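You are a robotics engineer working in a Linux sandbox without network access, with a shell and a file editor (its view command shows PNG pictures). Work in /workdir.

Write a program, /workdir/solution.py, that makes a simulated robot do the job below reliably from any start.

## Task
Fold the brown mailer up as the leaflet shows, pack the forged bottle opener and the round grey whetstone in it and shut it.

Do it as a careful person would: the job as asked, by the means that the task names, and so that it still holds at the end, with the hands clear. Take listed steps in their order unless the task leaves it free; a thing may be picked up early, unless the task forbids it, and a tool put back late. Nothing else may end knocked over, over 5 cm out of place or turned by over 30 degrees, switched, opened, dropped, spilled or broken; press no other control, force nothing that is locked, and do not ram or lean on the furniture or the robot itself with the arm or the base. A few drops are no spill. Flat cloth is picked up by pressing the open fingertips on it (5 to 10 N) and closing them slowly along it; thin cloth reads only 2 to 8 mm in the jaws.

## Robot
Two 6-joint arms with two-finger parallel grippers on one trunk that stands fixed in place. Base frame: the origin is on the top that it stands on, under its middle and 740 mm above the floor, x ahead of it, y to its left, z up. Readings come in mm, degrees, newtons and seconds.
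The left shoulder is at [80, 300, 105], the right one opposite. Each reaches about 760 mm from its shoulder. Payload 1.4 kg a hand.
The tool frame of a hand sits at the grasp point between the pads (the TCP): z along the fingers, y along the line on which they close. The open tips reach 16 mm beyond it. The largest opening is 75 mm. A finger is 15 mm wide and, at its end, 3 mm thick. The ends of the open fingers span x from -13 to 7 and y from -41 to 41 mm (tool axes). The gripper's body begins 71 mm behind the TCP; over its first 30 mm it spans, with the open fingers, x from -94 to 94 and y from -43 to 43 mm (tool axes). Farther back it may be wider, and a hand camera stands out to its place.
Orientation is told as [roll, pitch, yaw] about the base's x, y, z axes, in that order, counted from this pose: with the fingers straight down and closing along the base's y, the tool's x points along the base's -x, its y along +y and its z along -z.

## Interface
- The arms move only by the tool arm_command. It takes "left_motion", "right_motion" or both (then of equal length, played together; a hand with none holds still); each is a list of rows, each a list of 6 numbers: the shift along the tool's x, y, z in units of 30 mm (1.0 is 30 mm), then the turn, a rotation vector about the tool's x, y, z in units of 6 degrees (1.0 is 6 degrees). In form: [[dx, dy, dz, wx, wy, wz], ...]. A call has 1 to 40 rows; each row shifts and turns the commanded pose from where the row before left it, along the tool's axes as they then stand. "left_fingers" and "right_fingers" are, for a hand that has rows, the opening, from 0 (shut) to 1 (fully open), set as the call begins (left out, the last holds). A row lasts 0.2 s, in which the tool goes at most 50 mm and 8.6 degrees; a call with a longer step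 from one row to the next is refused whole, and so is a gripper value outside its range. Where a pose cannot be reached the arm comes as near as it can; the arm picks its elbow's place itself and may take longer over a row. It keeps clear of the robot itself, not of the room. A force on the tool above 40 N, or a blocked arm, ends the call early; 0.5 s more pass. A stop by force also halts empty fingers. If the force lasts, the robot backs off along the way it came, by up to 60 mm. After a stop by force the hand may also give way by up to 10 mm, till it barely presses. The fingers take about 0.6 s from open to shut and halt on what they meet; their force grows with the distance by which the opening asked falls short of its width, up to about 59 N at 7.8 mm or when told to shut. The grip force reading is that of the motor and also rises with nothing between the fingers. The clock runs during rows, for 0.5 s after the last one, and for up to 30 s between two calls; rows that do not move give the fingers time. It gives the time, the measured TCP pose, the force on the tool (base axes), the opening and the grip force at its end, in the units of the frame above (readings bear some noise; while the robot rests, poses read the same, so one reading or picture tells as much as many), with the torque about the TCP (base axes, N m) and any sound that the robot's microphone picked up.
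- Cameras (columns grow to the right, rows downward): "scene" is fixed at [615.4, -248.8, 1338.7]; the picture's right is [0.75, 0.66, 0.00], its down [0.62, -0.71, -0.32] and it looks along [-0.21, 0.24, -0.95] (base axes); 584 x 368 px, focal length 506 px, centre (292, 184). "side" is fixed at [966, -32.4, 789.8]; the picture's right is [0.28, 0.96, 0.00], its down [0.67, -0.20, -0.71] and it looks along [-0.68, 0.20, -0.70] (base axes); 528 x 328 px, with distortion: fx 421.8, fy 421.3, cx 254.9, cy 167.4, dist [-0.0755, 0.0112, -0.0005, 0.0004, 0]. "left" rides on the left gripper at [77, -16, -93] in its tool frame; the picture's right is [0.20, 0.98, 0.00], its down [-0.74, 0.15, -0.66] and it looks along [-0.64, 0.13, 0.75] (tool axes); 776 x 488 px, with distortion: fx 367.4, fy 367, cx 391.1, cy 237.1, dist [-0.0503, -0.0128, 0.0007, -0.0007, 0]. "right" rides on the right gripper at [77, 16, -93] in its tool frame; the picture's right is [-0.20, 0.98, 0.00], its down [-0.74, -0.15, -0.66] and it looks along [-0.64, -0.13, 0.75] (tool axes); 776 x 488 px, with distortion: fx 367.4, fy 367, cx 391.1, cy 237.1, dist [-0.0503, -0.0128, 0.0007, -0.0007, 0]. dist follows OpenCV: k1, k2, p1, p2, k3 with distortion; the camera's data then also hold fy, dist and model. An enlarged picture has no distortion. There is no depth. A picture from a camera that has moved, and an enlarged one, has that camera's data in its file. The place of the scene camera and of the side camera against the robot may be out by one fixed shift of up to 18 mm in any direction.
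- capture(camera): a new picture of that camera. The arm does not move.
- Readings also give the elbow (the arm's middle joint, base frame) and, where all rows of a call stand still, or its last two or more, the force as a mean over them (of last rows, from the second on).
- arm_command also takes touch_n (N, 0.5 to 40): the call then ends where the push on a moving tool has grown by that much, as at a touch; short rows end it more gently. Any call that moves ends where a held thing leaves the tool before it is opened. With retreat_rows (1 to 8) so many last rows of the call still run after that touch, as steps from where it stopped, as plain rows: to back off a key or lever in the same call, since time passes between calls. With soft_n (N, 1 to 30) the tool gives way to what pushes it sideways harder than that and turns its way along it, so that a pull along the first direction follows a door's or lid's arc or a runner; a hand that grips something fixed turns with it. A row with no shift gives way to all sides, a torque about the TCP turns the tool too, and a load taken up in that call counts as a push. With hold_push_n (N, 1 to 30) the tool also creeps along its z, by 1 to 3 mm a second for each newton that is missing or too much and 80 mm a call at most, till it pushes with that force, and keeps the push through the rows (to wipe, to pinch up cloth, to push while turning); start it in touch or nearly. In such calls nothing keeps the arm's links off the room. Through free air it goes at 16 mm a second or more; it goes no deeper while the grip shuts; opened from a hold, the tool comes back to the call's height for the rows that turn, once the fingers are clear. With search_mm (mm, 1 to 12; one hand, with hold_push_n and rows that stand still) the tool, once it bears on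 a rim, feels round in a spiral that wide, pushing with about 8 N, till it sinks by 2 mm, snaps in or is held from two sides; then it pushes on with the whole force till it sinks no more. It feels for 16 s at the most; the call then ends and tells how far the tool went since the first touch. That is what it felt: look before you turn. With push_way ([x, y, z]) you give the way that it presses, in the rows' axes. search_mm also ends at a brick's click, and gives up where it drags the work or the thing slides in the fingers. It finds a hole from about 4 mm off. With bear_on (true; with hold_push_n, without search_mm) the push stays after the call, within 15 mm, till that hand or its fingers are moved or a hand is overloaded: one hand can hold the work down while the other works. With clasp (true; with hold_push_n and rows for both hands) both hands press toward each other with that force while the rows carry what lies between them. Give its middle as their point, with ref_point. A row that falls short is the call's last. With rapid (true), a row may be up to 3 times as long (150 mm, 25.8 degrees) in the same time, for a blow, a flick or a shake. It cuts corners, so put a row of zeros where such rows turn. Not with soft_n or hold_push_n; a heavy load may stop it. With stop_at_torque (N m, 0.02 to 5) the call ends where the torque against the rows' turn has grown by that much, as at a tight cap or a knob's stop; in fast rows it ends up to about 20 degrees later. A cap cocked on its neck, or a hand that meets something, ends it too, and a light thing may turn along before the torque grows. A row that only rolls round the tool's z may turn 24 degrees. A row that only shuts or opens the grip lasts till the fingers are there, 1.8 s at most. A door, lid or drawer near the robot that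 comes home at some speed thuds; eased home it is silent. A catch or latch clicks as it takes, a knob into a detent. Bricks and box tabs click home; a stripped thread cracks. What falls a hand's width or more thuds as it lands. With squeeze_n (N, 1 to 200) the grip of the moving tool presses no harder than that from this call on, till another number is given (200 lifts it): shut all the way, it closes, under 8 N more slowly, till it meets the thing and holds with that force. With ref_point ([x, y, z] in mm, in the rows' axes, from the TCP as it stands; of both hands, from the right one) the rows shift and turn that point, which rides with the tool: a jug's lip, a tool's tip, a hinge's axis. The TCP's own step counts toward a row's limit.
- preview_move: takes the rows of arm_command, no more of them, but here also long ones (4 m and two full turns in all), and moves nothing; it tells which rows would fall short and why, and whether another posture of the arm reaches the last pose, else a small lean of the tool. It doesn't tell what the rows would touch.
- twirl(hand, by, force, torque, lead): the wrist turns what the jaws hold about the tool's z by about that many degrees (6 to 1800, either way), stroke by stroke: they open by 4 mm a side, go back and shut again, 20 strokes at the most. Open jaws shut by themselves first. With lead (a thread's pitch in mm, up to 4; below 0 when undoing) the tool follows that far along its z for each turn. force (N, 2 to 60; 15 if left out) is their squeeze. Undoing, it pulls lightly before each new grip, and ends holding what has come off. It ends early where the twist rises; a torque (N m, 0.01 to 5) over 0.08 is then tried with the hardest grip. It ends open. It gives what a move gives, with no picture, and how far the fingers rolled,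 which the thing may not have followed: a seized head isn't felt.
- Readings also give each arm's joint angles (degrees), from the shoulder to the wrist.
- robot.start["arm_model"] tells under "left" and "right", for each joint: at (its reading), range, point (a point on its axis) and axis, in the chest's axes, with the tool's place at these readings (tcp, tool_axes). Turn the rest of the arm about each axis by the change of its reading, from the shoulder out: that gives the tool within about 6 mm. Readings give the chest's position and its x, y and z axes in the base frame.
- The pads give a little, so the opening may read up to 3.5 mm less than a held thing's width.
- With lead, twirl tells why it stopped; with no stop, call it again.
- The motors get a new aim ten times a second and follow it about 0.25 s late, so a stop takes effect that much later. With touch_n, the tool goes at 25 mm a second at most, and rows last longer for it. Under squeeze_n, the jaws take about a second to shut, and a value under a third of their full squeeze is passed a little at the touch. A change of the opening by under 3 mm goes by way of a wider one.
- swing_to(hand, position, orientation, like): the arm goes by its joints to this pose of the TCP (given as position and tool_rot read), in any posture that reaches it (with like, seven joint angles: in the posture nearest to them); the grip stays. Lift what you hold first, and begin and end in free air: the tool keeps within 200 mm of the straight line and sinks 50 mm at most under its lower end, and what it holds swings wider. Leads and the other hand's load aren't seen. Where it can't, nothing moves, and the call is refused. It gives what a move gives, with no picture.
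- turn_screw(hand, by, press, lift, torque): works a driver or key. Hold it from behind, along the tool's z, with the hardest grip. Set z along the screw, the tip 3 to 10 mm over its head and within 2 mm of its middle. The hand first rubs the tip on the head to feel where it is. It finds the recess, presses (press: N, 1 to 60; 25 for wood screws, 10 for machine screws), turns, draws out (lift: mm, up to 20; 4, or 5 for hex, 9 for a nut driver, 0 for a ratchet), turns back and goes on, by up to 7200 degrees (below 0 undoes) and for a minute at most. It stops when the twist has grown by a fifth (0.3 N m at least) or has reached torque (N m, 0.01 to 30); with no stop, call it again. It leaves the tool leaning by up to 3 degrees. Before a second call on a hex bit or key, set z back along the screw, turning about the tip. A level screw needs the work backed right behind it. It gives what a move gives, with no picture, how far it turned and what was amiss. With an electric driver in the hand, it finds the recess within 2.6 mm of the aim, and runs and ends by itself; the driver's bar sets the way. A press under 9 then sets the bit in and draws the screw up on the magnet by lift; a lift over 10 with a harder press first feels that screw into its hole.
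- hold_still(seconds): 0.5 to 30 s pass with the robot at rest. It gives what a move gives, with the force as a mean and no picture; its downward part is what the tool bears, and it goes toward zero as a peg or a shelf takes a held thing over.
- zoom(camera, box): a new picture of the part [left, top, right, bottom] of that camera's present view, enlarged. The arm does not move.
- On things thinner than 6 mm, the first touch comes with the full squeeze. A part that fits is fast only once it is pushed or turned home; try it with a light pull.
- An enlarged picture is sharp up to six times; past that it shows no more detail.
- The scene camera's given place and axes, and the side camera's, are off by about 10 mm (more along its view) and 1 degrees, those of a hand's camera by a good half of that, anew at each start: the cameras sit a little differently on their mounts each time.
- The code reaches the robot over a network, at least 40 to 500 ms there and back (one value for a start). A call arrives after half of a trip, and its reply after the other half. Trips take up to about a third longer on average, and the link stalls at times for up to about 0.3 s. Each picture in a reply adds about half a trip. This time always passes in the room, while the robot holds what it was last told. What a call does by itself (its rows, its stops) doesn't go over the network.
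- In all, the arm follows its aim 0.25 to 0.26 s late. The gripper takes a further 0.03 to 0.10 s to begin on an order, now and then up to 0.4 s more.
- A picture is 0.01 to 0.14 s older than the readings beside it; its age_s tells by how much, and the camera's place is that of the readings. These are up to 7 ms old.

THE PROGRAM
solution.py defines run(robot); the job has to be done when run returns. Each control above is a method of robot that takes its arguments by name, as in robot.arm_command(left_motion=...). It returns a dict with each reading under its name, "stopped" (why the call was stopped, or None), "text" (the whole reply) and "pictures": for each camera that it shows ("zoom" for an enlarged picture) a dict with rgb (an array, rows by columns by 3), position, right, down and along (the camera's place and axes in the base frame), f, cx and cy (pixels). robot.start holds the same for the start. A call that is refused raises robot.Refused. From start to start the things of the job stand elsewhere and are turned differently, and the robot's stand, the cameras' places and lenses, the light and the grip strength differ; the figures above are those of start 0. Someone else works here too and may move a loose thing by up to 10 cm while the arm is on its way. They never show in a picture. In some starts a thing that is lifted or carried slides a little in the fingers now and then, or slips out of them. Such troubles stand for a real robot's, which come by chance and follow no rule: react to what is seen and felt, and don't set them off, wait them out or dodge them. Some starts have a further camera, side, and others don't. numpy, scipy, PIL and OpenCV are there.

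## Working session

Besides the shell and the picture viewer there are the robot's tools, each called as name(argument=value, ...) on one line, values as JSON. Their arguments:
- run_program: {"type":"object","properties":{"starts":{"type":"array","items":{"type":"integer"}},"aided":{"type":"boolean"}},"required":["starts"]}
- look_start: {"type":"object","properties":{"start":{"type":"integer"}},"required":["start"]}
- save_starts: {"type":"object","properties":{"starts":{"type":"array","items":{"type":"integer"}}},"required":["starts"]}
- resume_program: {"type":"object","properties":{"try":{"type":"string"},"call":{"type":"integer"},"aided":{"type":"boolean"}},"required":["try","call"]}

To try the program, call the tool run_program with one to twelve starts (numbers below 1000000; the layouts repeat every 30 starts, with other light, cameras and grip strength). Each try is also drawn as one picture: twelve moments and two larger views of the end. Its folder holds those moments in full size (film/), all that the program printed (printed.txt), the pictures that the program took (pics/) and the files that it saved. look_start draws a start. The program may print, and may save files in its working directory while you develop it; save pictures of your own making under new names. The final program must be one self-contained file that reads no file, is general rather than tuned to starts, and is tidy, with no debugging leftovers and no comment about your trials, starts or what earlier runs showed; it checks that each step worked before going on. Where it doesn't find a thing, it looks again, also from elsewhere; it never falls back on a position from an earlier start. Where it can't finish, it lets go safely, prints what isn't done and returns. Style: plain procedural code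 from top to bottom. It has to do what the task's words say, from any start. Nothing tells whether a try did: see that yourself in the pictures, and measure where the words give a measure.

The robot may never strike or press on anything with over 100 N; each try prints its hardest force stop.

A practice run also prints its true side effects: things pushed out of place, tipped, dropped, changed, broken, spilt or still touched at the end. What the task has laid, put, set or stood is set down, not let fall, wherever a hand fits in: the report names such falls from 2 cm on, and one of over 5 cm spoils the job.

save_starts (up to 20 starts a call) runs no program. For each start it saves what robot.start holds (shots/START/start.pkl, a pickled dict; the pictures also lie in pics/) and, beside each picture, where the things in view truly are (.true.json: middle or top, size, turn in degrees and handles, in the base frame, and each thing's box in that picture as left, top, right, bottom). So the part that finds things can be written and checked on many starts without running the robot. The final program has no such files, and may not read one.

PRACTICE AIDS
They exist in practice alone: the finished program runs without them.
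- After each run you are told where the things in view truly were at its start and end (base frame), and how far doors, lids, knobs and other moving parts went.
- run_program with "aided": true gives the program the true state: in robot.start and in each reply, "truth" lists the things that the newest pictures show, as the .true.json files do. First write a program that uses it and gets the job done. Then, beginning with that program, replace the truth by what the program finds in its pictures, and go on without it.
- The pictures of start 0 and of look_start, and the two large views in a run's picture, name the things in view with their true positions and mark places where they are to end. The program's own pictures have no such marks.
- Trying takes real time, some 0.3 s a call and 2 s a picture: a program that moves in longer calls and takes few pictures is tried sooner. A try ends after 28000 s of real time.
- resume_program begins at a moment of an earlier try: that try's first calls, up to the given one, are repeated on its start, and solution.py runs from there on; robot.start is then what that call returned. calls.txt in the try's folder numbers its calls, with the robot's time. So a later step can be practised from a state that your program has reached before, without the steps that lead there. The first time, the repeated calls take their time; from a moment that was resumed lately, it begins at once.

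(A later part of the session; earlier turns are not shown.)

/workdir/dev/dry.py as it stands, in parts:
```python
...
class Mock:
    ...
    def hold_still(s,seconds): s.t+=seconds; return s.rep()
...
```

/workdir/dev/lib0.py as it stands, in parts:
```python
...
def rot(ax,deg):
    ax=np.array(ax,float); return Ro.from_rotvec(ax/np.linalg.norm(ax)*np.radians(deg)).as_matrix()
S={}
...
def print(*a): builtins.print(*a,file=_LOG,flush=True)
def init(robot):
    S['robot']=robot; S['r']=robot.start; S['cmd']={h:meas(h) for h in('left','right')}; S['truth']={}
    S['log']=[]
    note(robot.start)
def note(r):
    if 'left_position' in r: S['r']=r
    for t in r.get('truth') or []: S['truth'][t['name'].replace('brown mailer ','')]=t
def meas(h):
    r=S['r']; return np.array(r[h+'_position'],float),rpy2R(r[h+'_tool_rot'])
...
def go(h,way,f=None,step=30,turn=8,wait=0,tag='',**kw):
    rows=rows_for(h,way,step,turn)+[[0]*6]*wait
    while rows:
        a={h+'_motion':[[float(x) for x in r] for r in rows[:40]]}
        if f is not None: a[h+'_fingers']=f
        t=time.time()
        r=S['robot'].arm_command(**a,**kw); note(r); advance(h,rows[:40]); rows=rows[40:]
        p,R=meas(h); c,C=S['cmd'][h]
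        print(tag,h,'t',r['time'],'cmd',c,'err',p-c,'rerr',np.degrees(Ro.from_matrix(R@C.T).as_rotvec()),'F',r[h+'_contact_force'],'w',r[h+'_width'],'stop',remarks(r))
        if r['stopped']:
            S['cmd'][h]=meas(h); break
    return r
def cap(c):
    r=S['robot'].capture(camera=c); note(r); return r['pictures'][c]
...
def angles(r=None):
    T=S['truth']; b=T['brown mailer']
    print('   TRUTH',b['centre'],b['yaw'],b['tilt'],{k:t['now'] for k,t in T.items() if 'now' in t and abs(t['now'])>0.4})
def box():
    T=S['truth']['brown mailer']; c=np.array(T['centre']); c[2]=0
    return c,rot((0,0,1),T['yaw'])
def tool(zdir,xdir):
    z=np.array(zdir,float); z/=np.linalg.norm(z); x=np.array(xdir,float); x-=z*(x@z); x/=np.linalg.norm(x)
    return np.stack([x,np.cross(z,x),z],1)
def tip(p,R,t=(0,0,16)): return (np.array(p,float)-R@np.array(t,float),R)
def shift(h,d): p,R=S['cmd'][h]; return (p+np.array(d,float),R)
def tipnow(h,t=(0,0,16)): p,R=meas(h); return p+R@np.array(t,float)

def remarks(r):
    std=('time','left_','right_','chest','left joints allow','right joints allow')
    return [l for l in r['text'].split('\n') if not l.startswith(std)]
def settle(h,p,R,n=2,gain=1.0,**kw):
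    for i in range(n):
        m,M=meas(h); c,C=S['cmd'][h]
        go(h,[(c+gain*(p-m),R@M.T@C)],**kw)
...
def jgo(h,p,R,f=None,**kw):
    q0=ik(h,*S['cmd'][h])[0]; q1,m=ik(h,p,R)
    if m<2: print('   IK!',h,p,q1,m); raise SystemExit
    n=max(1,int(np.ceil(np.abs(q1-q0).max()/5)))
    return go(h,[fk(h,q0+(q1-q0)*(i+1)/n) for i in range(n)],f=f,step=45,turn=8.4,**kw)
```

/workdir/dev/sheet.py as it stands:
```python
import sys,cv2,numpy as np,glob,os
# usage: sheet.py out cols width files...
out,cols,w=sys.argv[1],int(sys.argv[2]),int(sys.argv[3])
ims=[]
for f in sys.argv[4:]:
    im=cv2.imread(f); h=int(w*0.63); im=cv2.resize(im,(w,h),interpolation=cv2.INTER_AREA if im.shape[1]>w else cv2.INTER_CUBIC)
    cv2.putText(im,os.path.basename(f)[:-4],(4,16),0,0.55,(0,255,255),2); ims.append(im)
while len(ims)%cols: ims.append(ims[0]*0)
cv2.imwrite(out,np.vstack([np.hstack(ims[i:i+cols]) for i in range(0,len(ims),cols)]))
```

View /workdir/tmp/s.png

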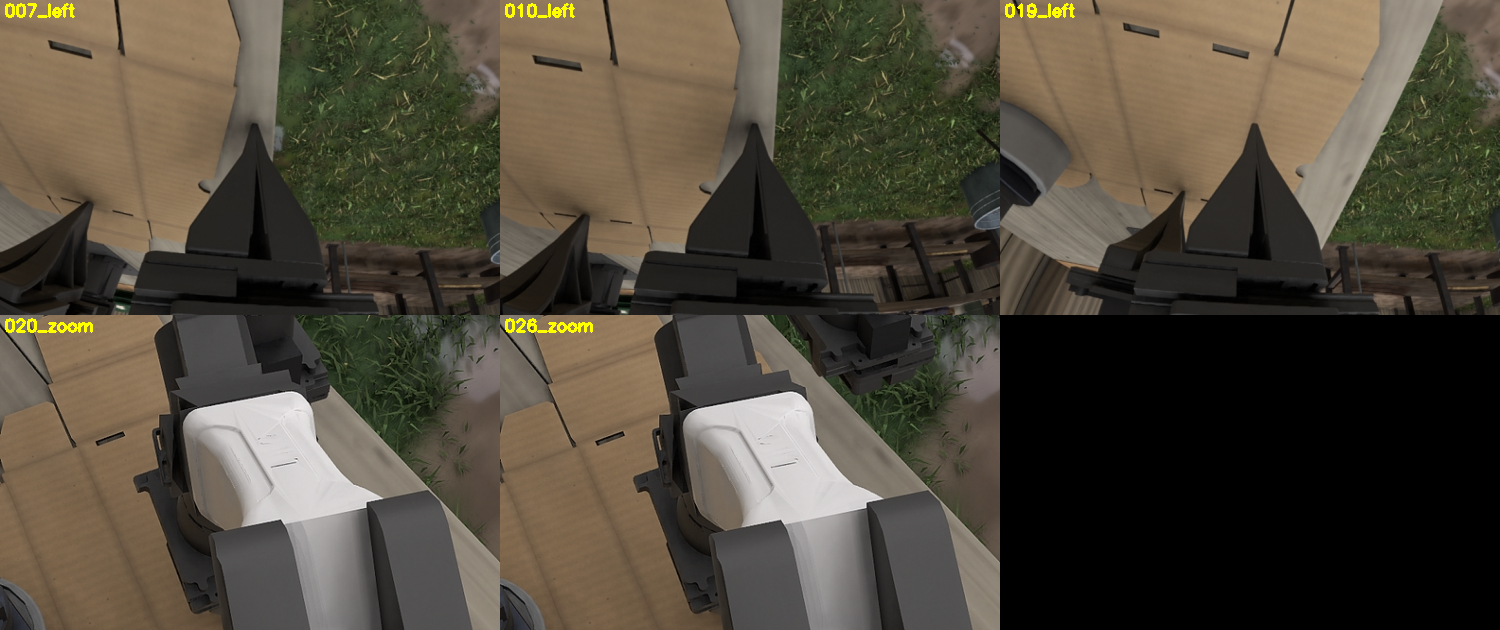

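```bash
cd /workdir; cat > dev/e4.py <<'E'
def run(robot):
    init(robot)
    h='left'; X=40
    for bias in (3,6,0,9):
        c,B=box(); W=lambda *p:c+B@np.array(p,float); V=lambda *p:B@np.array(p,float)
        Rv=tool(V(-0.1,0,-1),V(1,0,0))
        tilt=lambda a: rot(V(1,0,0),a)@Rv      # positive: the outer finger goes down
        loc=lambda t:B.T@(tipnow(h,t)-c)
        def show(): print('   A',loc((0,-S['r'][h+'_width']/2,16)),'B',loc((0,S['r'][h+'_width']/2,16))); angles()
        R=tilt(bias)
        jgo(h,*tip(W(X,-80,40),R),f=1)
        go(h,[tip(W(X,-80,12),R)],step=8); settle(h,*tip(W(X,-80,12),R),n=1); cap(h); show()
        go(h,[shift(h,(0,0,-30))],step=6,wait=1); show(); cap(h)
        go(h,[],wait=8,f=0.0,squeeze_n=5); show(); cap(h)
        p,R=S['cmd'][h]; A=p+R@np.array([0,-30,16.])
        for a in (6,12,20,30):
            go(h,[tip(A,rot(V(1,0,0),-a)@R,(0,-30,16))],turn=3,wait=1); show()
        cap(h)
        if S['truth']['front wall']['now']>8: break
        go(h,[shift(h,(0,0,50))],f=1)
    else: return
    go(h,[tip(W(X,-52,-8),Rv)],turn=3,step=4,wait=2,f=0,squeeze_n=10); show(); cap(h)
    go(h,[],wait=4,f=0,squeeze_n=30); show()
    go(h,[tip(W(X,-52.5,8),Rv)],wait=1,step=4); show()
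    for a in (0,20,40,55):
        Rt=tilt(-a); d=-Rt[:,2]
        go(h,[],wait=4,f=0,squeeze_n=30); show()
        go(h,[tip(W(X,-52.5,1.5)+d*8,Rt)],turn=4,wait=2); show(); cap(h)
        go(h,[tip(W(X,-52.5,1.5)+np.array([0,0,10]),Rv)],turn=4,wait=2,f=1); show()
        note(robot.hold_still(seconds=4)); show(); cap(h)
E
cat dev/lib0.py dev/kin.py dev/e4.py > solution.py; python3 dev/dry.py 17; grep -A1 "   A" tmp/log.txt | head -3
```

```text
dry ok 58.20000000000019
   A [ 40.  -42.6  14. ] B [  40.  -117.4   10. ]
   TRUTH [186.0, 3.0, 2.0] 74.0 0 {}
--
```

run_program(starts=[17], aided=true)

```text
start 17: the program ran to its end; ended at 104 s after 56 calls; force stops 0; side effects: none; picture: runs/010_start17/film.png
truly, at the start (base frame, mm): brown mailer middle [186.0, 3.0, 2.0], turned 74.0 degrees; forged bottle opener middle [228.0, -311.0, 9.0], turned -116.0 degrees; brown mailer inside top [182.0, 5.0, 3.0], turned 74.0 degrees; round grey whetstone middle [188.0, 446.0, 9.0], turned -30.0 degrees; brown mailer left front ear middle [230.0, -132.0, 2.0], turned to -0.0 degrees (shut 90.0, open 0.0); brown mailer left inner wall middle [132.0, -182.0, 2.0], turned to 0.0 degrees (shut 90.0, open 0.0); brown mailer left wall top middle [141.0, -151.0, 2.0], turned to 0.0 degrees (shut 90.0, open 0.0); brown mailer left outer wall middle [150.0, -120.0, 2.0], turned to -0.0 degrees (shut 90.0, open 0.0); brown mailer front wall middle [264.0, -19.0, 2.0], turned to -0.0 degrees (shut 90.0, open 0.0); brown mailer right inner wall middle [240.0, 189.0, 2.0], turned to 0.0 degrees (shut 90.0, open 0.0); brown mailer left back ear middle [76.0, -87.0, 2.0], turned to 0.0 degrees (shut 90.0, open 0.0); brown mailer right wall top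 middle [231.0, 158.0, 2.0], turned to 0.0 degrees (shut 90.0, open 0.0); brown mailer right front ear middle [296.0, 94.0, 2.0], turned to -0.0 degrees (shut 90.0, open 0.0); brown mailer right lid wing middle [60.0, 153.0, 2.0], turned to 0.0 degrees (shut 90.0, open 0.0); brown mailer right back ear middle [141.0, 139.0, 2.0], turned to 0.0 degrees (shut 90.0, open 0.0); brown mailer right outer wall middle [222.0, 126.0, 2.0], turned to -0.0 degrees (shut 90.0, open 0.0)
truly, at the end (base frame, mm): brown mailer middle [230.0, -11.0, 2.0], turned 75.0 degrees; forged bottle opener middle [228.0, -311.0, 9.0], turned -116.0 degrees; brown mailer inside top [226.0, -10.0, 3.0], turned 75.0 degrees; round grey whetstone middle [188.0, 446.0, 9.0], turned -30.0 degrees; brown mailer front wall middle [309.0, -32.0, 2.0], turned to 0.2 degrees (shut 90.0, open 0.0); brown mailer right front ear middle [338.0, 82.0, 2.0], turned to 0.1 degrees (shut 90.0, open 0.0); brown mailer right outer wall middle [263.0, 113.0, 2.0], turned to 0.0 degrees (shut 90.0, open 0.0); brown mailer right wall top middle [271.0, 145.0, 2.0], turned to 0.0 degrees (shut 90.0, open 0.0); brown mailer back wall middle [151.0, 10.0, 2.0], turned to -0.0 degrees (shut 90.0, open 0.0); brown mailer left front ear middle [278.0, -146.0, 2.0], turned to 0.5 degrees (shut 90.0, open 0.0); brown mailer right back ear middle [182.0, 124.0, 2.0], turned to 0.1 degrees (shut 90.0, open 0.0); brown mailer right inner wall middle [280.0, 176.0, 2.0], turned to 0.0 degrees (shut 90.0, open 0.0); brown mailer left outer wall middle [197.0, -135.0, 2.0], turned to 0.2 degrees (shut 90.0, open 0.0); brown mailer left wall top middle [189.0, -166.0, 2.0], turned to -0.0 degrees (shut 90.0, open 0.0); brown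 mailer left back ear middle [122.0, -104.0, 2.0], turned to 0.4 degrees (shut 90.0, open 0.0); brown mailer lid middle [73.0, 31.0, 2.0], turned to -0.0 degrees (shut 90.0, open 0.0)
truly, parts that move: brown mailer left front ear turns from 90 (shut) to 0 (open) degrees: -0 at the start, -0 to 0.5 on the way, 0.5 at the end; brown mailer left inner wall turns from 90 (shut) to 0 (open) degrees: 0 at the start, 0 to 0 on the way, 0 at the end; brown mailer left wall top turns from 90 (shut) to 0 (open) degrees: 0 at the start, 0 to 0 on the way, -0 at the end; brown mailer left outer wall turns from 90 (shut) to 0 (open) degrees: -0 at the start, -0 to 0.3 on the way, 0.2 at the end; brown mailer front wall turns from 90 (shut) to 0 (open) degrees: -0 at the start, -0 to 11.9 on the way, 0.2 at the end; brown mailer right inner wall turns from 90 (shut) to 0 (open) degrees: 0 at the start, 0 to 0 on the way, 0 at the end; brown mailer left back ear turns from 90 (shut) to 0 (open) degrees: 0 at the start, 0 to 0.4 on the way, 0.4 at the end; brown mailer right wall top turns from 90 (shut) to 0 (open) degrees: 0 at the start, 0 to 0 on the way, 0 at the end
```

```bash
cd /workdir; d=$(ls -d runs/* | tail -1); cat $d/log.txt | cut -c1-150 | sed 's/stop \[\]//; s/ left t//' ; python3 dev/sheet.py tmp/s.png 4 440 $(ls $d/pics/*.png | grep -v 000_)
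```

```text
 5.3 cmd [275.2  20.7  55.9] err [-0.1  5.6  1.6] rerr [ 0.4 -0.  -0.2] F [-1.3, 2.6, -0.3] w 74.9 
 7.0 cmd [275.2  20.7  27.9] err [1.7 0.2 5.1] rerr [-0.2 -0.5 -0.1] F [1.6, -1.2, 1.2] w 74.9 
 8.1 cmd [273.4  20.5  22.8] err [ 3.3 -0.   5.1] rerr [-0.6 -0.9 -0.3] F [0.9, -1.6, 0.8] w 74.9 
   A [ 40.3 -44.3  13.6] B [  40.1 -119.1   10.4]
   TRUTH [186.0, 3.0, 2.0] 74.0 0 {}
 10.7 cmd [273.4  20.5  -7.2] err [ 2.1 -0.4 28.4] rerr [-0.8 -1.1 -0.3] F [0.6, -0.9, 15.7] w 74.9 
   A [ 39.5 -43.3   6.7] B [  39.3 -118.1    3.9]
   TRUTH [186.0, 3.0, 2.0] 74.0 0 {}
 18.5 cmd [273.4  20.5  -7.2] err [-0.6  0.7 28.2] rerr [-1.1 -0.6  0.1] F [-0.1, -0.5, 15.8] w 63.4 
   A [ 39.5 -46.    6.6] B [  39.7 -109.3    3.6]
   TRUTH [187.0, 3.0, 2.0] 74.0 0 {}
 20.9 cmd [271.9  21.   -4. ] err [-5.   2.  26.2] rerr [-0.6  0.8  0.2] F [-1.4, 1.7, 13.3] w 47.4 
   A [ 39.6 -49.1   5.5] B [ 39.9 -96.5   7.1]
   TRUTH [188.0, 3.0, 2.0] 74.0 0 {}
 22.3 cmd [270.   21.5  -1.1] err [-9.5  3.  23.3] rerr [-0.1  1.4 -0.2] F [-3.8, 2.3, 14.3] w 27.6 
   A [ 39.5 -54.    4.7] B [ 39.5 -81.4   8.1]
   TRUTH [192.0, 2.0, 2.0] 74.0 0 {}
 24.0 cmd [267.   22.3   2.5] err [-2.  -1.7 16. ] rerr [-1.  -0.2 -0.1] F [-3.7, 0.2, 11.3] w 0.0 
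   A [ 36.9 -75.7   3.3] B [ 36.9 -75.7   3.3]
   TRUTH [208.0, -4.0, 2.0] 73.0 0 {}
 25.9 cmd [262.7  23.6   6.4] err [ 4.3 -5.3 10.7] rerr [-0.9 -1.6 -0.2] F [-0.9, -1.4, 6.3] w 0.0 
   A [ 35.3 -81.2   3.1] B [ 35.3 -81.2   3.1]
   TRUTH [212.0, -6.0, 2.0] 72.0 0 {}
 27.7 cmd [262.7  23.6  56.4] err [ 2.1  5.6 -5.6] rerr [ 1.3 -0.6  0.2] F [-0.4, 0.1, -0.8] w 74.9 
 30.3 cmd [294.3  12.9  55.8] err [-1.7  0.6  0.5] rerr [ 0.1 -0.4  0. ] F [-2.7, 2.2, -1.8] w 74.9 
 32.0 cmd [294.3  12.9  27.8] err [ 0.2 -1.1  5.5] rerr [-0.2 -0.7  0.1] F [-0.2, -0.6, 1.9] w 74.9 
 33.0 cmd [294.   14.   22.4] err [-0.1 -1.1  4.7] rerr [-0.2 -1.   0.3] F [-0.8, 0.0, 0.6] w 74.9 
   A [ 39.8 -42.5  15. ] B [  40.1 -117.     7.6]
   TRUTH [204.0, -3.0, 2.0] 73.0 0 {}
 35.6 cmd [294.   14.   -7.6] err [-0.3 -2.  27.4] rerr [-0.5 -1.4  0.2] F [-2.6, -1.4, 13.9] w 74.6 
   A [ 38.8 -42.8   7.4] B [  39.  -117.1    0.5]
   TRUTH [204.0, -3.0, 2.0] 73.0 0 {}
 43.4 cmd [294.   14.   -7.6] err [-0.5 -1.9 27.2] rerr [-0.8 -1.5  0.3] F [-2.1, -0.5, 12.3] w 69.7 
   A [ 38.8 -45.1   6.8] B [  39.  -114.5    0.7]
   TRUTH [206.0, -3.0, 2.0] 73.0 0 {}
 46.9 cmd [292.6  14.4  -4.4] err [-6.6  0.4 25.5] rerr [-1.1  0.9  0.4] F [-2.4, 1.7, 11.5] w 46.3 
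   A [ 38.9 -49.7   5.7] B [ 39.2 -96.    4.7]
   TRUTH [209.0, -4.0, 2.0] 73.0 0 {'front wall': 1.1}
 48.5 cmd [290.9  14.9  -1.3] err [-12.    1.9  22.8] rerr [-0.5  2.   0.2] F [-4.3, 0.3, 14.1] w 24.1 
   A [ 38.9 -54.8   4.9] B [ 39.  -78.8   6.4]
   TRUTH [212.0, -5.0, 2.0] 73.0 0 {}
 50.2 cmd [288.2  15.8   2.5] err [-5.3 -1.3 16.4] rerr [-0.9  0.3 -0. ] F [-2.3, -0.6, 7.2] w 0.1 
   A [ 38.  -73.9   3.4] B [ 38.  -74.    3.4]
   TRUTH [227.0, -9.0, 2.0] 72.0 0 {}
 52.0 cmd [284.1  17.    6.5] err [ 3.5 -5.2 10.6] rerr [-1.  -0.9 -0.4] F [-2.0, -0.2, 5.6] w 0.1 
   A [ 36.8 -82.2   2.6] B [ 36.8 -82.2   2.6]
   TRUTH [233.0, -11.0, 2.0] 72.0 0 {}
 53.9 cmd [284.1  17.   56.5] err [-0.6  3.9 -6.5] rerr [ 0.9 -0.  -0.1] F [0.5, -0.2, -0.3] w 74.7 
 56.2 cmd [311.7   8.4  55.9] err [-2.4  1.1  0.9] rerr [-0.2 -0.6  0.2] F [-1.8, 1.7, -0.9] w 74.7 
 57.9 cmd [311.7   8.4  27.9] err [ 0.1 -1.   5.3] rerr [-0.6 -0.9  0.2] F [-0.5, -0.1, 1.7] w 74.7 
 59.0 cmd [311.5   9.4  22.6] err [-0.7 -0.3  2.5] rerr [-0.3 -0.6  0.1] F [-1.1, 1.1, 0.4] w 74.7 
   A [ 40.6 -41.5   9.4] B [  40.4 -116.2    9. ]
   TRUTH [223.0, -8.0, 2.0] 73.0 0 {}
 61.7 cmd [311.5   9.4  -7.4] err [-1.3 -0.9 29.5] rerr [-0.7 -1.   0. ] F [-0.7, -1.6, 14.6] w 74.6 
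   A [ 39.8 -41.3   6.1] B [  39.5 -115.9    6.3]
   TRUTH [223.0, -8.0, 2.0] 73.0 0 {}
 69.5 cmd [311.5   9.4  -7.4] err [-12.1   1.5  28. ] rerr [-0.9  1.5  0.3] F [-3.4, -0.3, 13.3] w 14.1 
   A [ 38.5 -59.9   5. ] B [ 38.5 -74.    4.5]
   TRUTH [232.0, -11.0, 2.0] 73.0 0 {}
 71.5 cmd [309.8   9.9  -4.3] err [-10.9   0.9  24.1] rerr [-0.5  1.5 -0.2] F [-2.5, 0.5, 14.8] w 0.0 
   A [ 38.4 -68.1   3.9] B [ 38.4 -68.1   3.9]
   TRUTH [235.0, -12.0, 2.0] 72.0 0 {}
 73.0 cmd [307.8  10.5  -1.4] err [-7.5 -0.2 20.3] rerr [-0.5  1.1 -0.3] F [-4.5, 1.2, 10.8] w 0.0 
   A [ 38.4 -71.4   3.2] B [ 38.4 -71.4   3.2]
   TRUTH [237.0, -12.0, 2.0] 72.0 0 {}
 74.7 cmd [304.7  11.4   2.1] err [ 3.5 -4.9 15.1] rerr [-1.2 -1.6 -0.1] F [-2.8, 0.9, 5.8] w 0.0 
   A [ 37.1 -82.9   2.3] B [ 37.1 -82.9   2.3]
   TRUTH [245.0, -15.0, 2.0] 72.0 0 {}
 76.6 cmd [300.3  12.8   5.7] err [ 6.  -6.5  9.9] rerr [-1.6 -1.4 -0.2] F [-0.7, -1.5, 3.8] w 0.0 
   A [ 36.2 -83.6   2. ] B [ 36.2 -83.6   2. ]
   TRUTH [245.0, -15.0, 2.0] 72.0 0 {}
 78.5 cmd [300.3  12.8  55.7] err [ 1.4  6.1 -9.7] rerr [ 1.3 -0.3  0.1] F [0.6, 0.2, -1.3] w 74.9 
 81.4 cmd [314.4   9.8  55.7] err [-1.8  1.8  0.7] rerr [-0.1 -0.5 -0. ] F [-2.3, 2.1, -1.4] w 74.9 
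 83.1 cmd [314.4   9.8  27.7] err [ 0.8 -1.1  5.2] rerr [-0.5 -0.8  0.1] F [-1.0, 0.5, 0.6] w 74.9 
 84.1 cmd [313.7  10.9  22.5] err [ 0.6 -0.2  3.2] rerr [-0.1 -0.9  0.2] F [-1.4, 0.3, 0.2] w 74.9 
   A [ 40.8 -42.7  15.8] B [  41.  -116.6    4.1]
   TRUTH [224.0, -9.0, 2.0] 75.0 0 {}
 86.8 cmd [313.7  10.9  -7.5] err [ 0.5 -1.1 25.1] rerr [-0.7 -0.9  0.3] F [2.4, -1.7, 13.2] w 74.9 
   A [ 39.7 -42.8   7.6] B [  40.  -116.9   -3.8]
   TRUTH [224.0, -9.0, 2.0] 75.0 0 {}
 94.6 cmd [313.7  10.9  -7.5] err [ 2.  -1.7 25.6] rerr [-1.5 -1.4  0.4] F [0.6, -1.5, 10.8] w 63.0 
   A [ 39.4 -50.4   6.8] B [  39.6 -112.8   -2.1]
   TRUTH [225.0, -10.0, 2.0] 75.0 0 {'left front ear': 0.5, 'front wall': 1.4}
 96.8 cmd [312.5  11.3  -4.1] err [ 1.9 -2.  24.5] rerr [-1.7 -0.1  0. ] F [1.9, -0.8, 12.2] w 62.9 
   A [ 39.2 -50.3   6.3] B [  39.  -113.1    2.8]
   TRUTH [225.0, -10.0, 2.0] 75.0 0 {'left front ear': 0.5, 'front wall': 6.6}
 98.3 cmd [310.9  11.7  -1. ] err [ 2.2 -1.9 23.7] rerr [-1.7 -0.2 -0.2] F [0.6, -0.3, 13.4] w 62.8 
   A [ 39.4 -50.6   5.3] B [  39.2 -113.3    8.4]
   TRUTH [225.0, -10.0, 2.0] 75.0 0 {'left front ear': 0.5, 'front wall': 11.9}
 100.5 cmd [308.3  12.4   3. ] err [ 1.  -0.5 21.4] rerr [-1.2 -0.7  0. ] F [-2.0, -1.5, 12.8] w 46.2 
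   A [ 40.4 -57.4   4.3] B [  40.5 -102.7   13.3]
   TRUTH [228.0, -11.0, 2.0] 74.0 0 {'left front ear': 0.5}
 102.5 cmd [304.4  13.4   7.3] err [ 0.7 -2.  14.1] rerr [-0.9 -0.7 -0.3] F [-2.2, 1.3, 7.5] w 16.4 
   A [ 39.  -71.1   3.6] B [ 39.  -86.4   9.5]
   TRUTH [238.0, -13.0, 2.0] 74.0 0 {'left front ear': 0.5}
 104.3 cmd [304.4  13.4  57.3] err [ 0.6  5.1 -7.7] rerr [ 1.2  0.1 -0.3] F [0.1, 0.1, -1.0] w 74.6 
```

View /workdir/tmp/s.png

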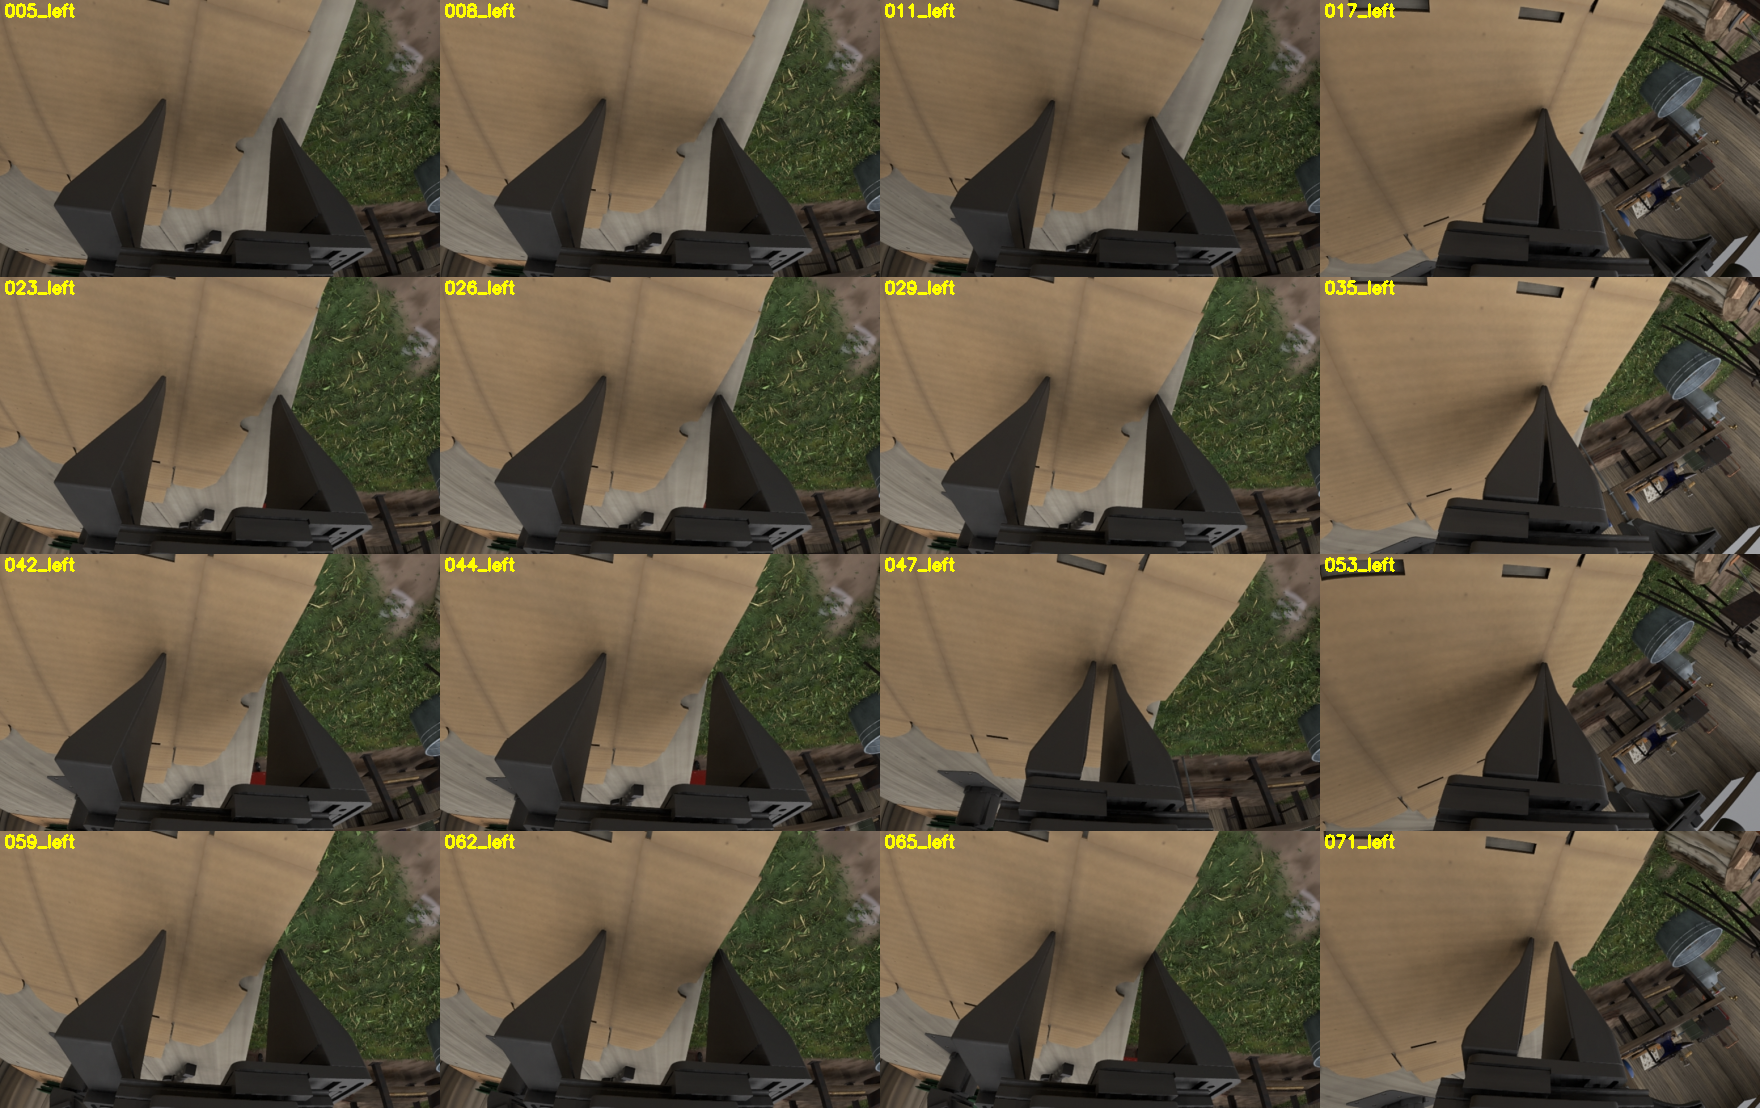

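```bash
cd /workdir; python3 - <<'E'
s=open('dev/lib0.py').read()
s=s.replace("        p,R=meas(h); c,C=S['cmd'][h]\n        print(tag","        p,R=meas(h); c,C=S['cmd'][h]\n        S['log'].append((h,a,kw,dict(S['cmd']),{k:v for k,v in r.items() if k!='pictures'})); pickle.dump(S['log'],open('log.pkl','wb'))\n        if S.get('v') or remarks(r): print(tag")
s+='''
def brief(h,tag='',t=(0,0,16)):
    c,B=S['frame']; r=S['r']; T=S['truth']; b=T['brown mailer']
    print(tag,r['time'],h[0],'tip',B.T@(tipnow(h,t)-c),'F',B.T@r[h+'_contact_force'],'w',r[h+'_width'],'|',b['centre'],b['yaw'],b['tilt'],{k:t['now'] for k,t in T.items() if 'now' in t and abs(t['now'])>0.6})
'''
open('dev/lib0.py','w').write(s)
E
cat > dev/e5.py <<'E'
def run(robot):
    init(robot)
    c,B=S['frame']=box(); W=lambda *p:c+B@np.array(p,float); V=lambda *p:B@np.array(p,float)
    Rr=tool(V(0.45,-0.15,-1),V(-1,0.0,0)); h='left'
    jgo('right',*tip(W(35,45,60),Rr),f=0)
    go('right',[shift('right',(0,0,-78))],step=8,wait=2); brief('right')
    Rl=tool(V(-0.45,0.4,-1),V(1,0,0)); X=45
    jgo(h,*tip(W(X,-122,40),Rl),f=0)
    go(h,[shift(h,(0,0,-43))],step=8,wait=1); brief(h); cap(h)
    for y,z in [(-100,-3),(-88,-3),(-88,8),(-88,18),(-86,28),(-78,38),(-62,44),(-45,46),(-35,46)]:
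        go(h,[tip(W(X,y,z),Rl)],step=4,wait=0); brief(h,(y,z))
    cap(h); brief(h)
    go(h,[tip(W(X,-120,45),Rl)],step=6,wait=3); brief(h,'off')
    for i in range(2): note(robot.hold_still(seconds=3)); brief(h)
    cap(h)
E
cat dev/lib0.py dev/kin.py dev/e5.py > solution.py; python3 dev/dry.py 17
```

```text
dry ok 34.59999999999995
```

run_program(starts=[17], aided=true)

```text
start 17: the program ran to its end; ended at 44 s after 19 calls; force stops 0; side effects: post box is still touched; picture: runs/011_start17/film.png
truly, at the start (base frame, mm): brown mailer middle [186.0, 3.0, 2.0], turned 74.0 degrees; forged bottle opener middle [228.0, -311.0, 9.0], turned -116.0 degrees; brown mailer inside top [182.0, 5.0, 3.0], turned 74.0 degrees; round grey whetstone middle [188.0, 446.0, 9.0], turned -30.0 degrees; brown mailer left front ear middle [230.0, -132.0, 2.0], turned to -0.0 degrees (shut 90.0, open 0.0); brown mailer left inner wall middle [132.0, -182.0, 2.0], turned to 0.0 degrees (shut 90.0, open 0.0); brown mailer left wall top middle [141.0, -151.0, 2.0], turned to 0.0 degrees (shut 90.0, open 0.0); brown mailer left outer wall middle [150.0, -120.0, 2.0], turned to -0.0 degrees (shut 90.0, open 0.0); brown mailer front wall middle [264.0, -19.0, 2.0], turned to -0.0 degrees (shut 90.0, open 0.0); brown mailer right inner wall middle [240.0, 189.0, 2.0], turned to 0.0 degrees (shut 90.0, open 0.0); brown mailer left back ear middle [76.0, -87.0, 2.0], turned to 0.0 degrees (shut 90.0, open 0.0); brown mailer right wall top middle [231.0, 158.0, 2.0], turned to 0.0 degrees (shut 90.0, open 0.0); brown mailer right front ear middle [296.0, 94.0, 2.0], turned to -0.0 degrees (shut 90.0, open 0.0); brown mailer right lid wing middle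 [60.0, 153.0, 2.0], turned to 0.0 degrees (shut 90.0, open 0.0); brown mailer right back ear middle [141.0, 139.0, 2.0], turned to 0.0 degrees (shut 90.0, open 0.0); brown mailer right outer wall middle [222.0, 126.0, 2.0], turned to -0.0 degrees (shut 90.0, open 0.0)
truly, at the end (base frame, mm): brown mailer middle [187.0, 5.0, 2.0], turned 74.0 degrees; forged bottle opener middle [228.0, -311.0, 9.0], turned -116.0 degrees; brown mailer inside top [183.0, 6.0, 3.0], turned 74.0 degrees; round grey whetstone middle [188.0, 446.0, 9.0], turned -30.0 degrees; brown mailer back wall middle [108.0, 28.0, 2.0], turned to 0.0 degrees (shut 90.0, open 0.0); brown mailer front wall middle [265.0, -18.0, 2.0], turned to -0.0 degrees (shut 90.0, open 0.0); brown mailer right front ear middle [297.0, 95.0, 2.0], turned to 0.0 degrees (shut 90.0, open 0.0); brown mailer right back ear middle [142.0, 140.0, 2.0], turned to 0.0 degrees (shut 90.0, open 0.0); brown mailer right outer wall middle [222.0, 128.0, 2.0], turned to 0.0 degrees (shut 90.0, open 0.0); brown mailer lid middle [31.0, 50.0, 2.0], turned to -0.0 degrees (shut 90.0, open 0.0); brown mailer right wall top middle [232.0, 159.0, 2.0], turned to -0.0 degrees (shut 90.0, open 0.0); brown mailer left back ear middle [76.0, -86.0, 2.0], turned to 0.0 degrees (shut 90.0, open 0.0); brown mailer right lid wing middle [61.0, 155.0, 2.0], turned to 0.0 degrees (shut 90.0, open 0.0); brown mailer left outer wall middle [151.0, -118.0, 2.0], turned to 0.0 degrees (shut 90.0, open 0.0); brown mailer left front ear middle [231.0, -131.0, 2.0], turned to -0.0 degrees (shut 90.0, open 0.0); brown mailer right inner wall middle [241.0, 190.0, 2.0], turned to -0.0 degrees (shut 90.0, open 0.0)
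truly, parts that move: brown mailer left front ear turns from 90 (shut) to 0 (open) degrees: -0 at the start, -0 to -0 on the way, -0 at the end; brown mailer left inner wall turns from 90 (shut) to 0 (open) degrees: 0 at the start, 0 to 0 on the way, 0 at the end; brown mailer left wall top turns from 90 (shut) to 0 (open) degrees: 0 at the start, 0 to 0 on the way, 0 at the end; brown mailer left outer wall turns from 90 (shut) to 0 (open) degrees: -0 at the start, -0 to -0 on the way, 0 at the end; brown mailer front wall turns from 90 (shut) to 0 (open) degrees: -0 at the start, -0 to -0 on the way, -0 at the end; brown mailer right inner wall turns from 90 (shut) to 0 (open) degrees: 0 at the start, 0 to 0 on the way, -0 at the end; brown mailer left back ear turns from 90 (shut) to 0 (open) degrees: 0 at the start, 0 to 0 on the way, 0 at the end; brown mailer right wall top turns from 90 (shut) to 0 (open) degrees: 0 at the start, 0 to 0 on the way, -0 at the end
```

```bash
cd /workdir; d=$(ls -d runs/* | tail -1); cat $d/log.txt | cut -c1-250 ; python3 dev/sheet.py tmp/s.png 3 440 $(ls $d/pics/*.png | grep -v 000_)
```

```text
 7.2 r tip [36.4 44.5 12.4] F [-6.5  2.2 19.9] w 0.0 | [186.0, 3.0, 2.0] 74.0 0 {}
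 14.4 l tip [  44.5 -124.2    6.4] F [ 0.2 -0.3  5.4] w 0.0 | [186.0, 4.0, 2.0] 74.0 0 {}
(-100, -3) 17.0 l tip [  44.  -121.1    5.8] F [ 1.5 -6.2  5.6] w 0.0 | [186.0, 4.0, 2.0] 74.0 0 {}
(-88, -3) 18.5 l tip [  44.2 -120.3    5.3] F [ 2.5 -6.1  6.2] w 0.0 | [186.0, 4.0, 2.0] 74.0 0 {}
(-88, 8) 20.0 l tip [  43.  -111.6    6.3] F [ 1.2 -2.6 -0.4] w 0.0 | [186.0, 4.0, 2.0] 74.0 0 {}
(-88, 18) 21.4 l tip [ 48.9 -92.5  13.5] F [ 0.2 -0.1 -0.2] w 0.0 | [186.0, 4.0, 2.0] 74.0 0 {}
(-86, 28) 23.0 l tip [ 49.8 -85.3  19. ] F [-0.1  1.8 -0.9] w 0.0 | [186.0, 4.0, 2.0] 74.0 0 {}
(-78, 38) 24.6 l tip [ 47.4 -81.8  32.3] F [-0.9 -3.4 -0.3] w 0.0 | [186.0, 4.0, 2.0] 74.0 0 {}
(-62, 44) 26.5 l tip [ 48.3 -64.4  40.2] F [-1.  -1.4 -0.7] w 0.0 | [186.0, 4.0, 2.0] 74.0 0 {}
(-45, 46) 28.4 l tip [ 47.8 -47.   42.7] F [-0.  -2.8 -0.7] w 0.0 | [186.0, 4.0, 2.0] 74.0 0 {}
(-35, 46) 30.0 l tip [ 48.1 -38.   43. ] F [-0.9 -2.2  0.1] w 0.0 | [186.0, 4.0, 2.0] 74.0 0 {}
 30.0 l tip [ 48.1 -38.   43. ] F [-0.9 -2.2  0.1] w 0.0 | [186.0, 4.0, 2.0] 74.0 0 {}
off 35.0 l tip [  43.2 -118.3   47.5] F [-0.1  2.9 -0.8] w 0.0 | [186.0, 4.0, 2.0] 74.0 0 {}
 38.9 l tip [  43.3 -118.5   47.5] F [ 0.7  2.1 -0.4] w 0.0 | [187.0, 5.0, 2.0] 74.0 0 {}
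 42.8 l tip [  43.3 -118.7   47.6] F [-0.4  1.5 -0.8] w 0.0 | [187.0, 5.0, 2.0] 74.0 0 {}
```

View /workdir/tmp/s.png

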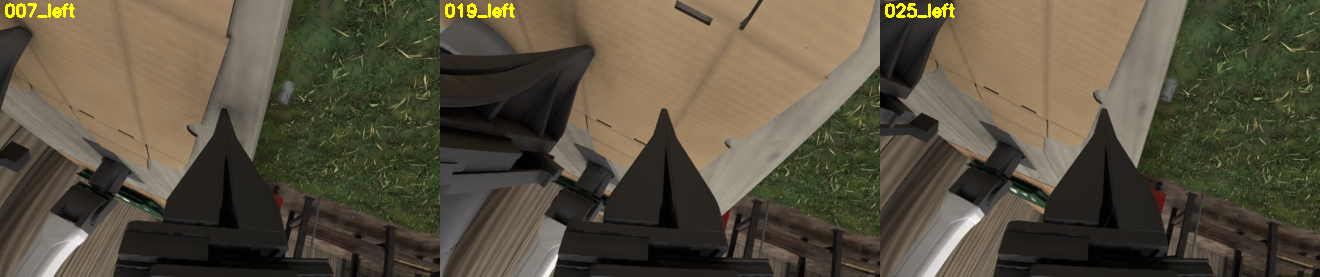

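View /workdir/runs/004_start2/pics/007_right.png

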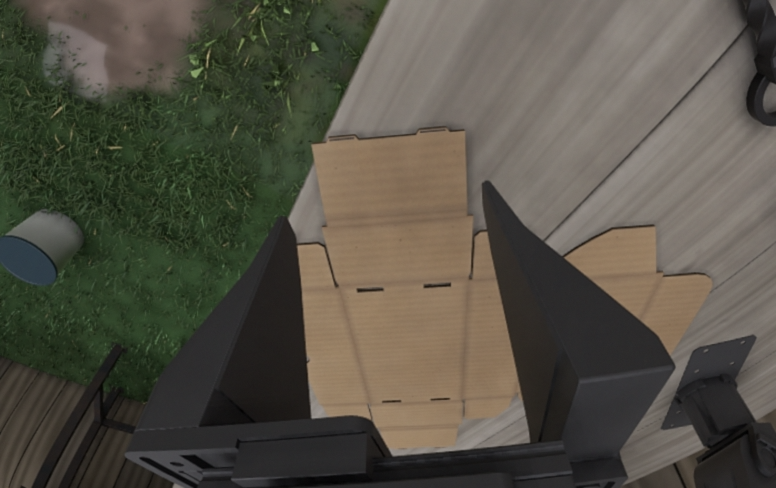

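```bash
cd /workdir; cat > tmp/o.py <<'E'
import numpy as np
np.set_printoptions(precision=1,suppress=True,linewidth=200)
a=np.arctan2(4,617); R=np.array([[np.cos(a),np.sin(a)],[-np.sin(a),np.cos(a)]])
def f(P): q=(np.array(P,float)-[913,911.5])@R.T*0.2972; q[:,1]*=-1; return q.tolist()
for n,P in dict(front=[(946,1286),(1232,1288),(911,1248),(876,1284),(592,1283)],fear=[(1233,1280),(1309,1276),(1393,1229),(1393,1112),(1384,1102),(1234,1100)],fearL=[(592,1275),(515,1270),(432,1221),(432,1108),(443,1097),(592,1096)],
 side=[(1245,1090),(1262,1095),(1443,1095),(1443,1082),(1465,1081),(1654,1072),(1654,1043),(1664,1037),(1664,980),(1655,974),(1656,855),(1665,850),(1665,794),(1657,788),(1657,759),(1466,749),(1445,748),(1445,735),(1262,734),(1246,739)],
 sideL=[(383,1088),(383,1075),(171,1063),(162,1026),(173,750),(384,741),(385,728)],
 bear=[(1236,727),(1384,727),(1395,717),(1396,600),(1313,552),(1236,546),(1236,538)],bearL=[(594,722),(445,720),(434,709),(434,596),(517,548),(595,542),(595,534)],
 wing=[(1211,530),(1240,525),(1290,497),(1335,448),(1376,385),(1377,281),(1213,220),(1213,195),(1195,195),(1195,135)],wingL=[(621,526),(590,522),(540,490),(495,442),(457,381),(457,275),(622,216),(623,193),(640,192),(641,85),(648,55),(668,30),(712,17)],
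 slot=[(1214,784),(1230,784),(1230,858),(1214,858),(598,780),(614,780),(614,854),(598,854),(1213,968),(1229,1045)]).items(): print(n,np.round(f(P),1).tolist())
E
python3 tmp/o.py
```

```text
front [[10.5, -111.2], [95.5, -111.3], [0.1, -100.0], [-10.3, -110.8], [-94.7, -111.0]]
fear [[95.8, -108.9], [118.4, -107.6], [143.3, -93.4], [143.0, -58.7], [140.3, -55.7], [95.8, -55.4]]
fearL [[-94.7, -108.6], [-117.6, -107.3], [-142.4, -92.9], [-142.6, -59.3], [-139.3, -56.0], [-95.0, -55.5]]
side [[99.0, -52.4], [104.1, -53.9], [157.9, -53.5], [157.8, -49.7], [164.4, -49.3], [220.5, -46.3], [220.5, -37.7], [223.4, -35.9], [223.3, -18.9], [220.6, -17.1], [220.7, 18.2], [223.4, 19.7], [223.3, 36.4], [220.9, 38.1], [220.8, 46.8], [164.0, 49.4], [157.8, 49.6], [157.8, 53.5], [103.4, 53.4], [98.6, 51.9]]
sideL [[-157.2, -53.5], [-157.2, -49.6], [-220.2, -46.5], [-223.0, -35.5], [-220.2, 46.6], [-157.5, 49.7], [-157.3, 53.5]]
bear [[95.6, 55.5], [139.6, 55.7], [142.9, 58.7], [142.9, 93.5], [118.2, 107.6], [95.3, 109.2], [95.3, 111.6]]
bearL [[-95.2, 55.7], [-139.5, 56.0], [-142.7, 59.3], [-143.0, 92.8], [-118.4, 107.3], [-95.2, 109.2], [-95.2, 111.6]]
wing [[87.8, 114.0], [96.4, 115.5], [111.2, 123.9], [124.5, 138.6], [136.6, 157.4], [136.7, 188.3], [87.8, 206.1], [87.8, 213.5], [82.4, 213.5], [82.3, 231.3]]
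wingL [[-87.5, 114.0], [-96.7, 115.1], [-111.7, 124.5], [-125.1, 138.7], [-136.5, 156.8], [-136.7, 188.3], [-87.8, 206.1], [-87.6, 213.0], [-82.5, 213.3], [-82.4, 245.1], [-80.4, 254.0], [-74.5, 261.5], [-61.5, 265.5]]
slot [[89.2, 38.5], [94.0, 38.5], [94.1, 16.5], [89.4, 16.5], [-93.9, 38.5], [-89.1, 38.5], [-89.0, 16.5], [-93.7, 16.5], [89.3, -16.2], [94.2, -39.1]]
```

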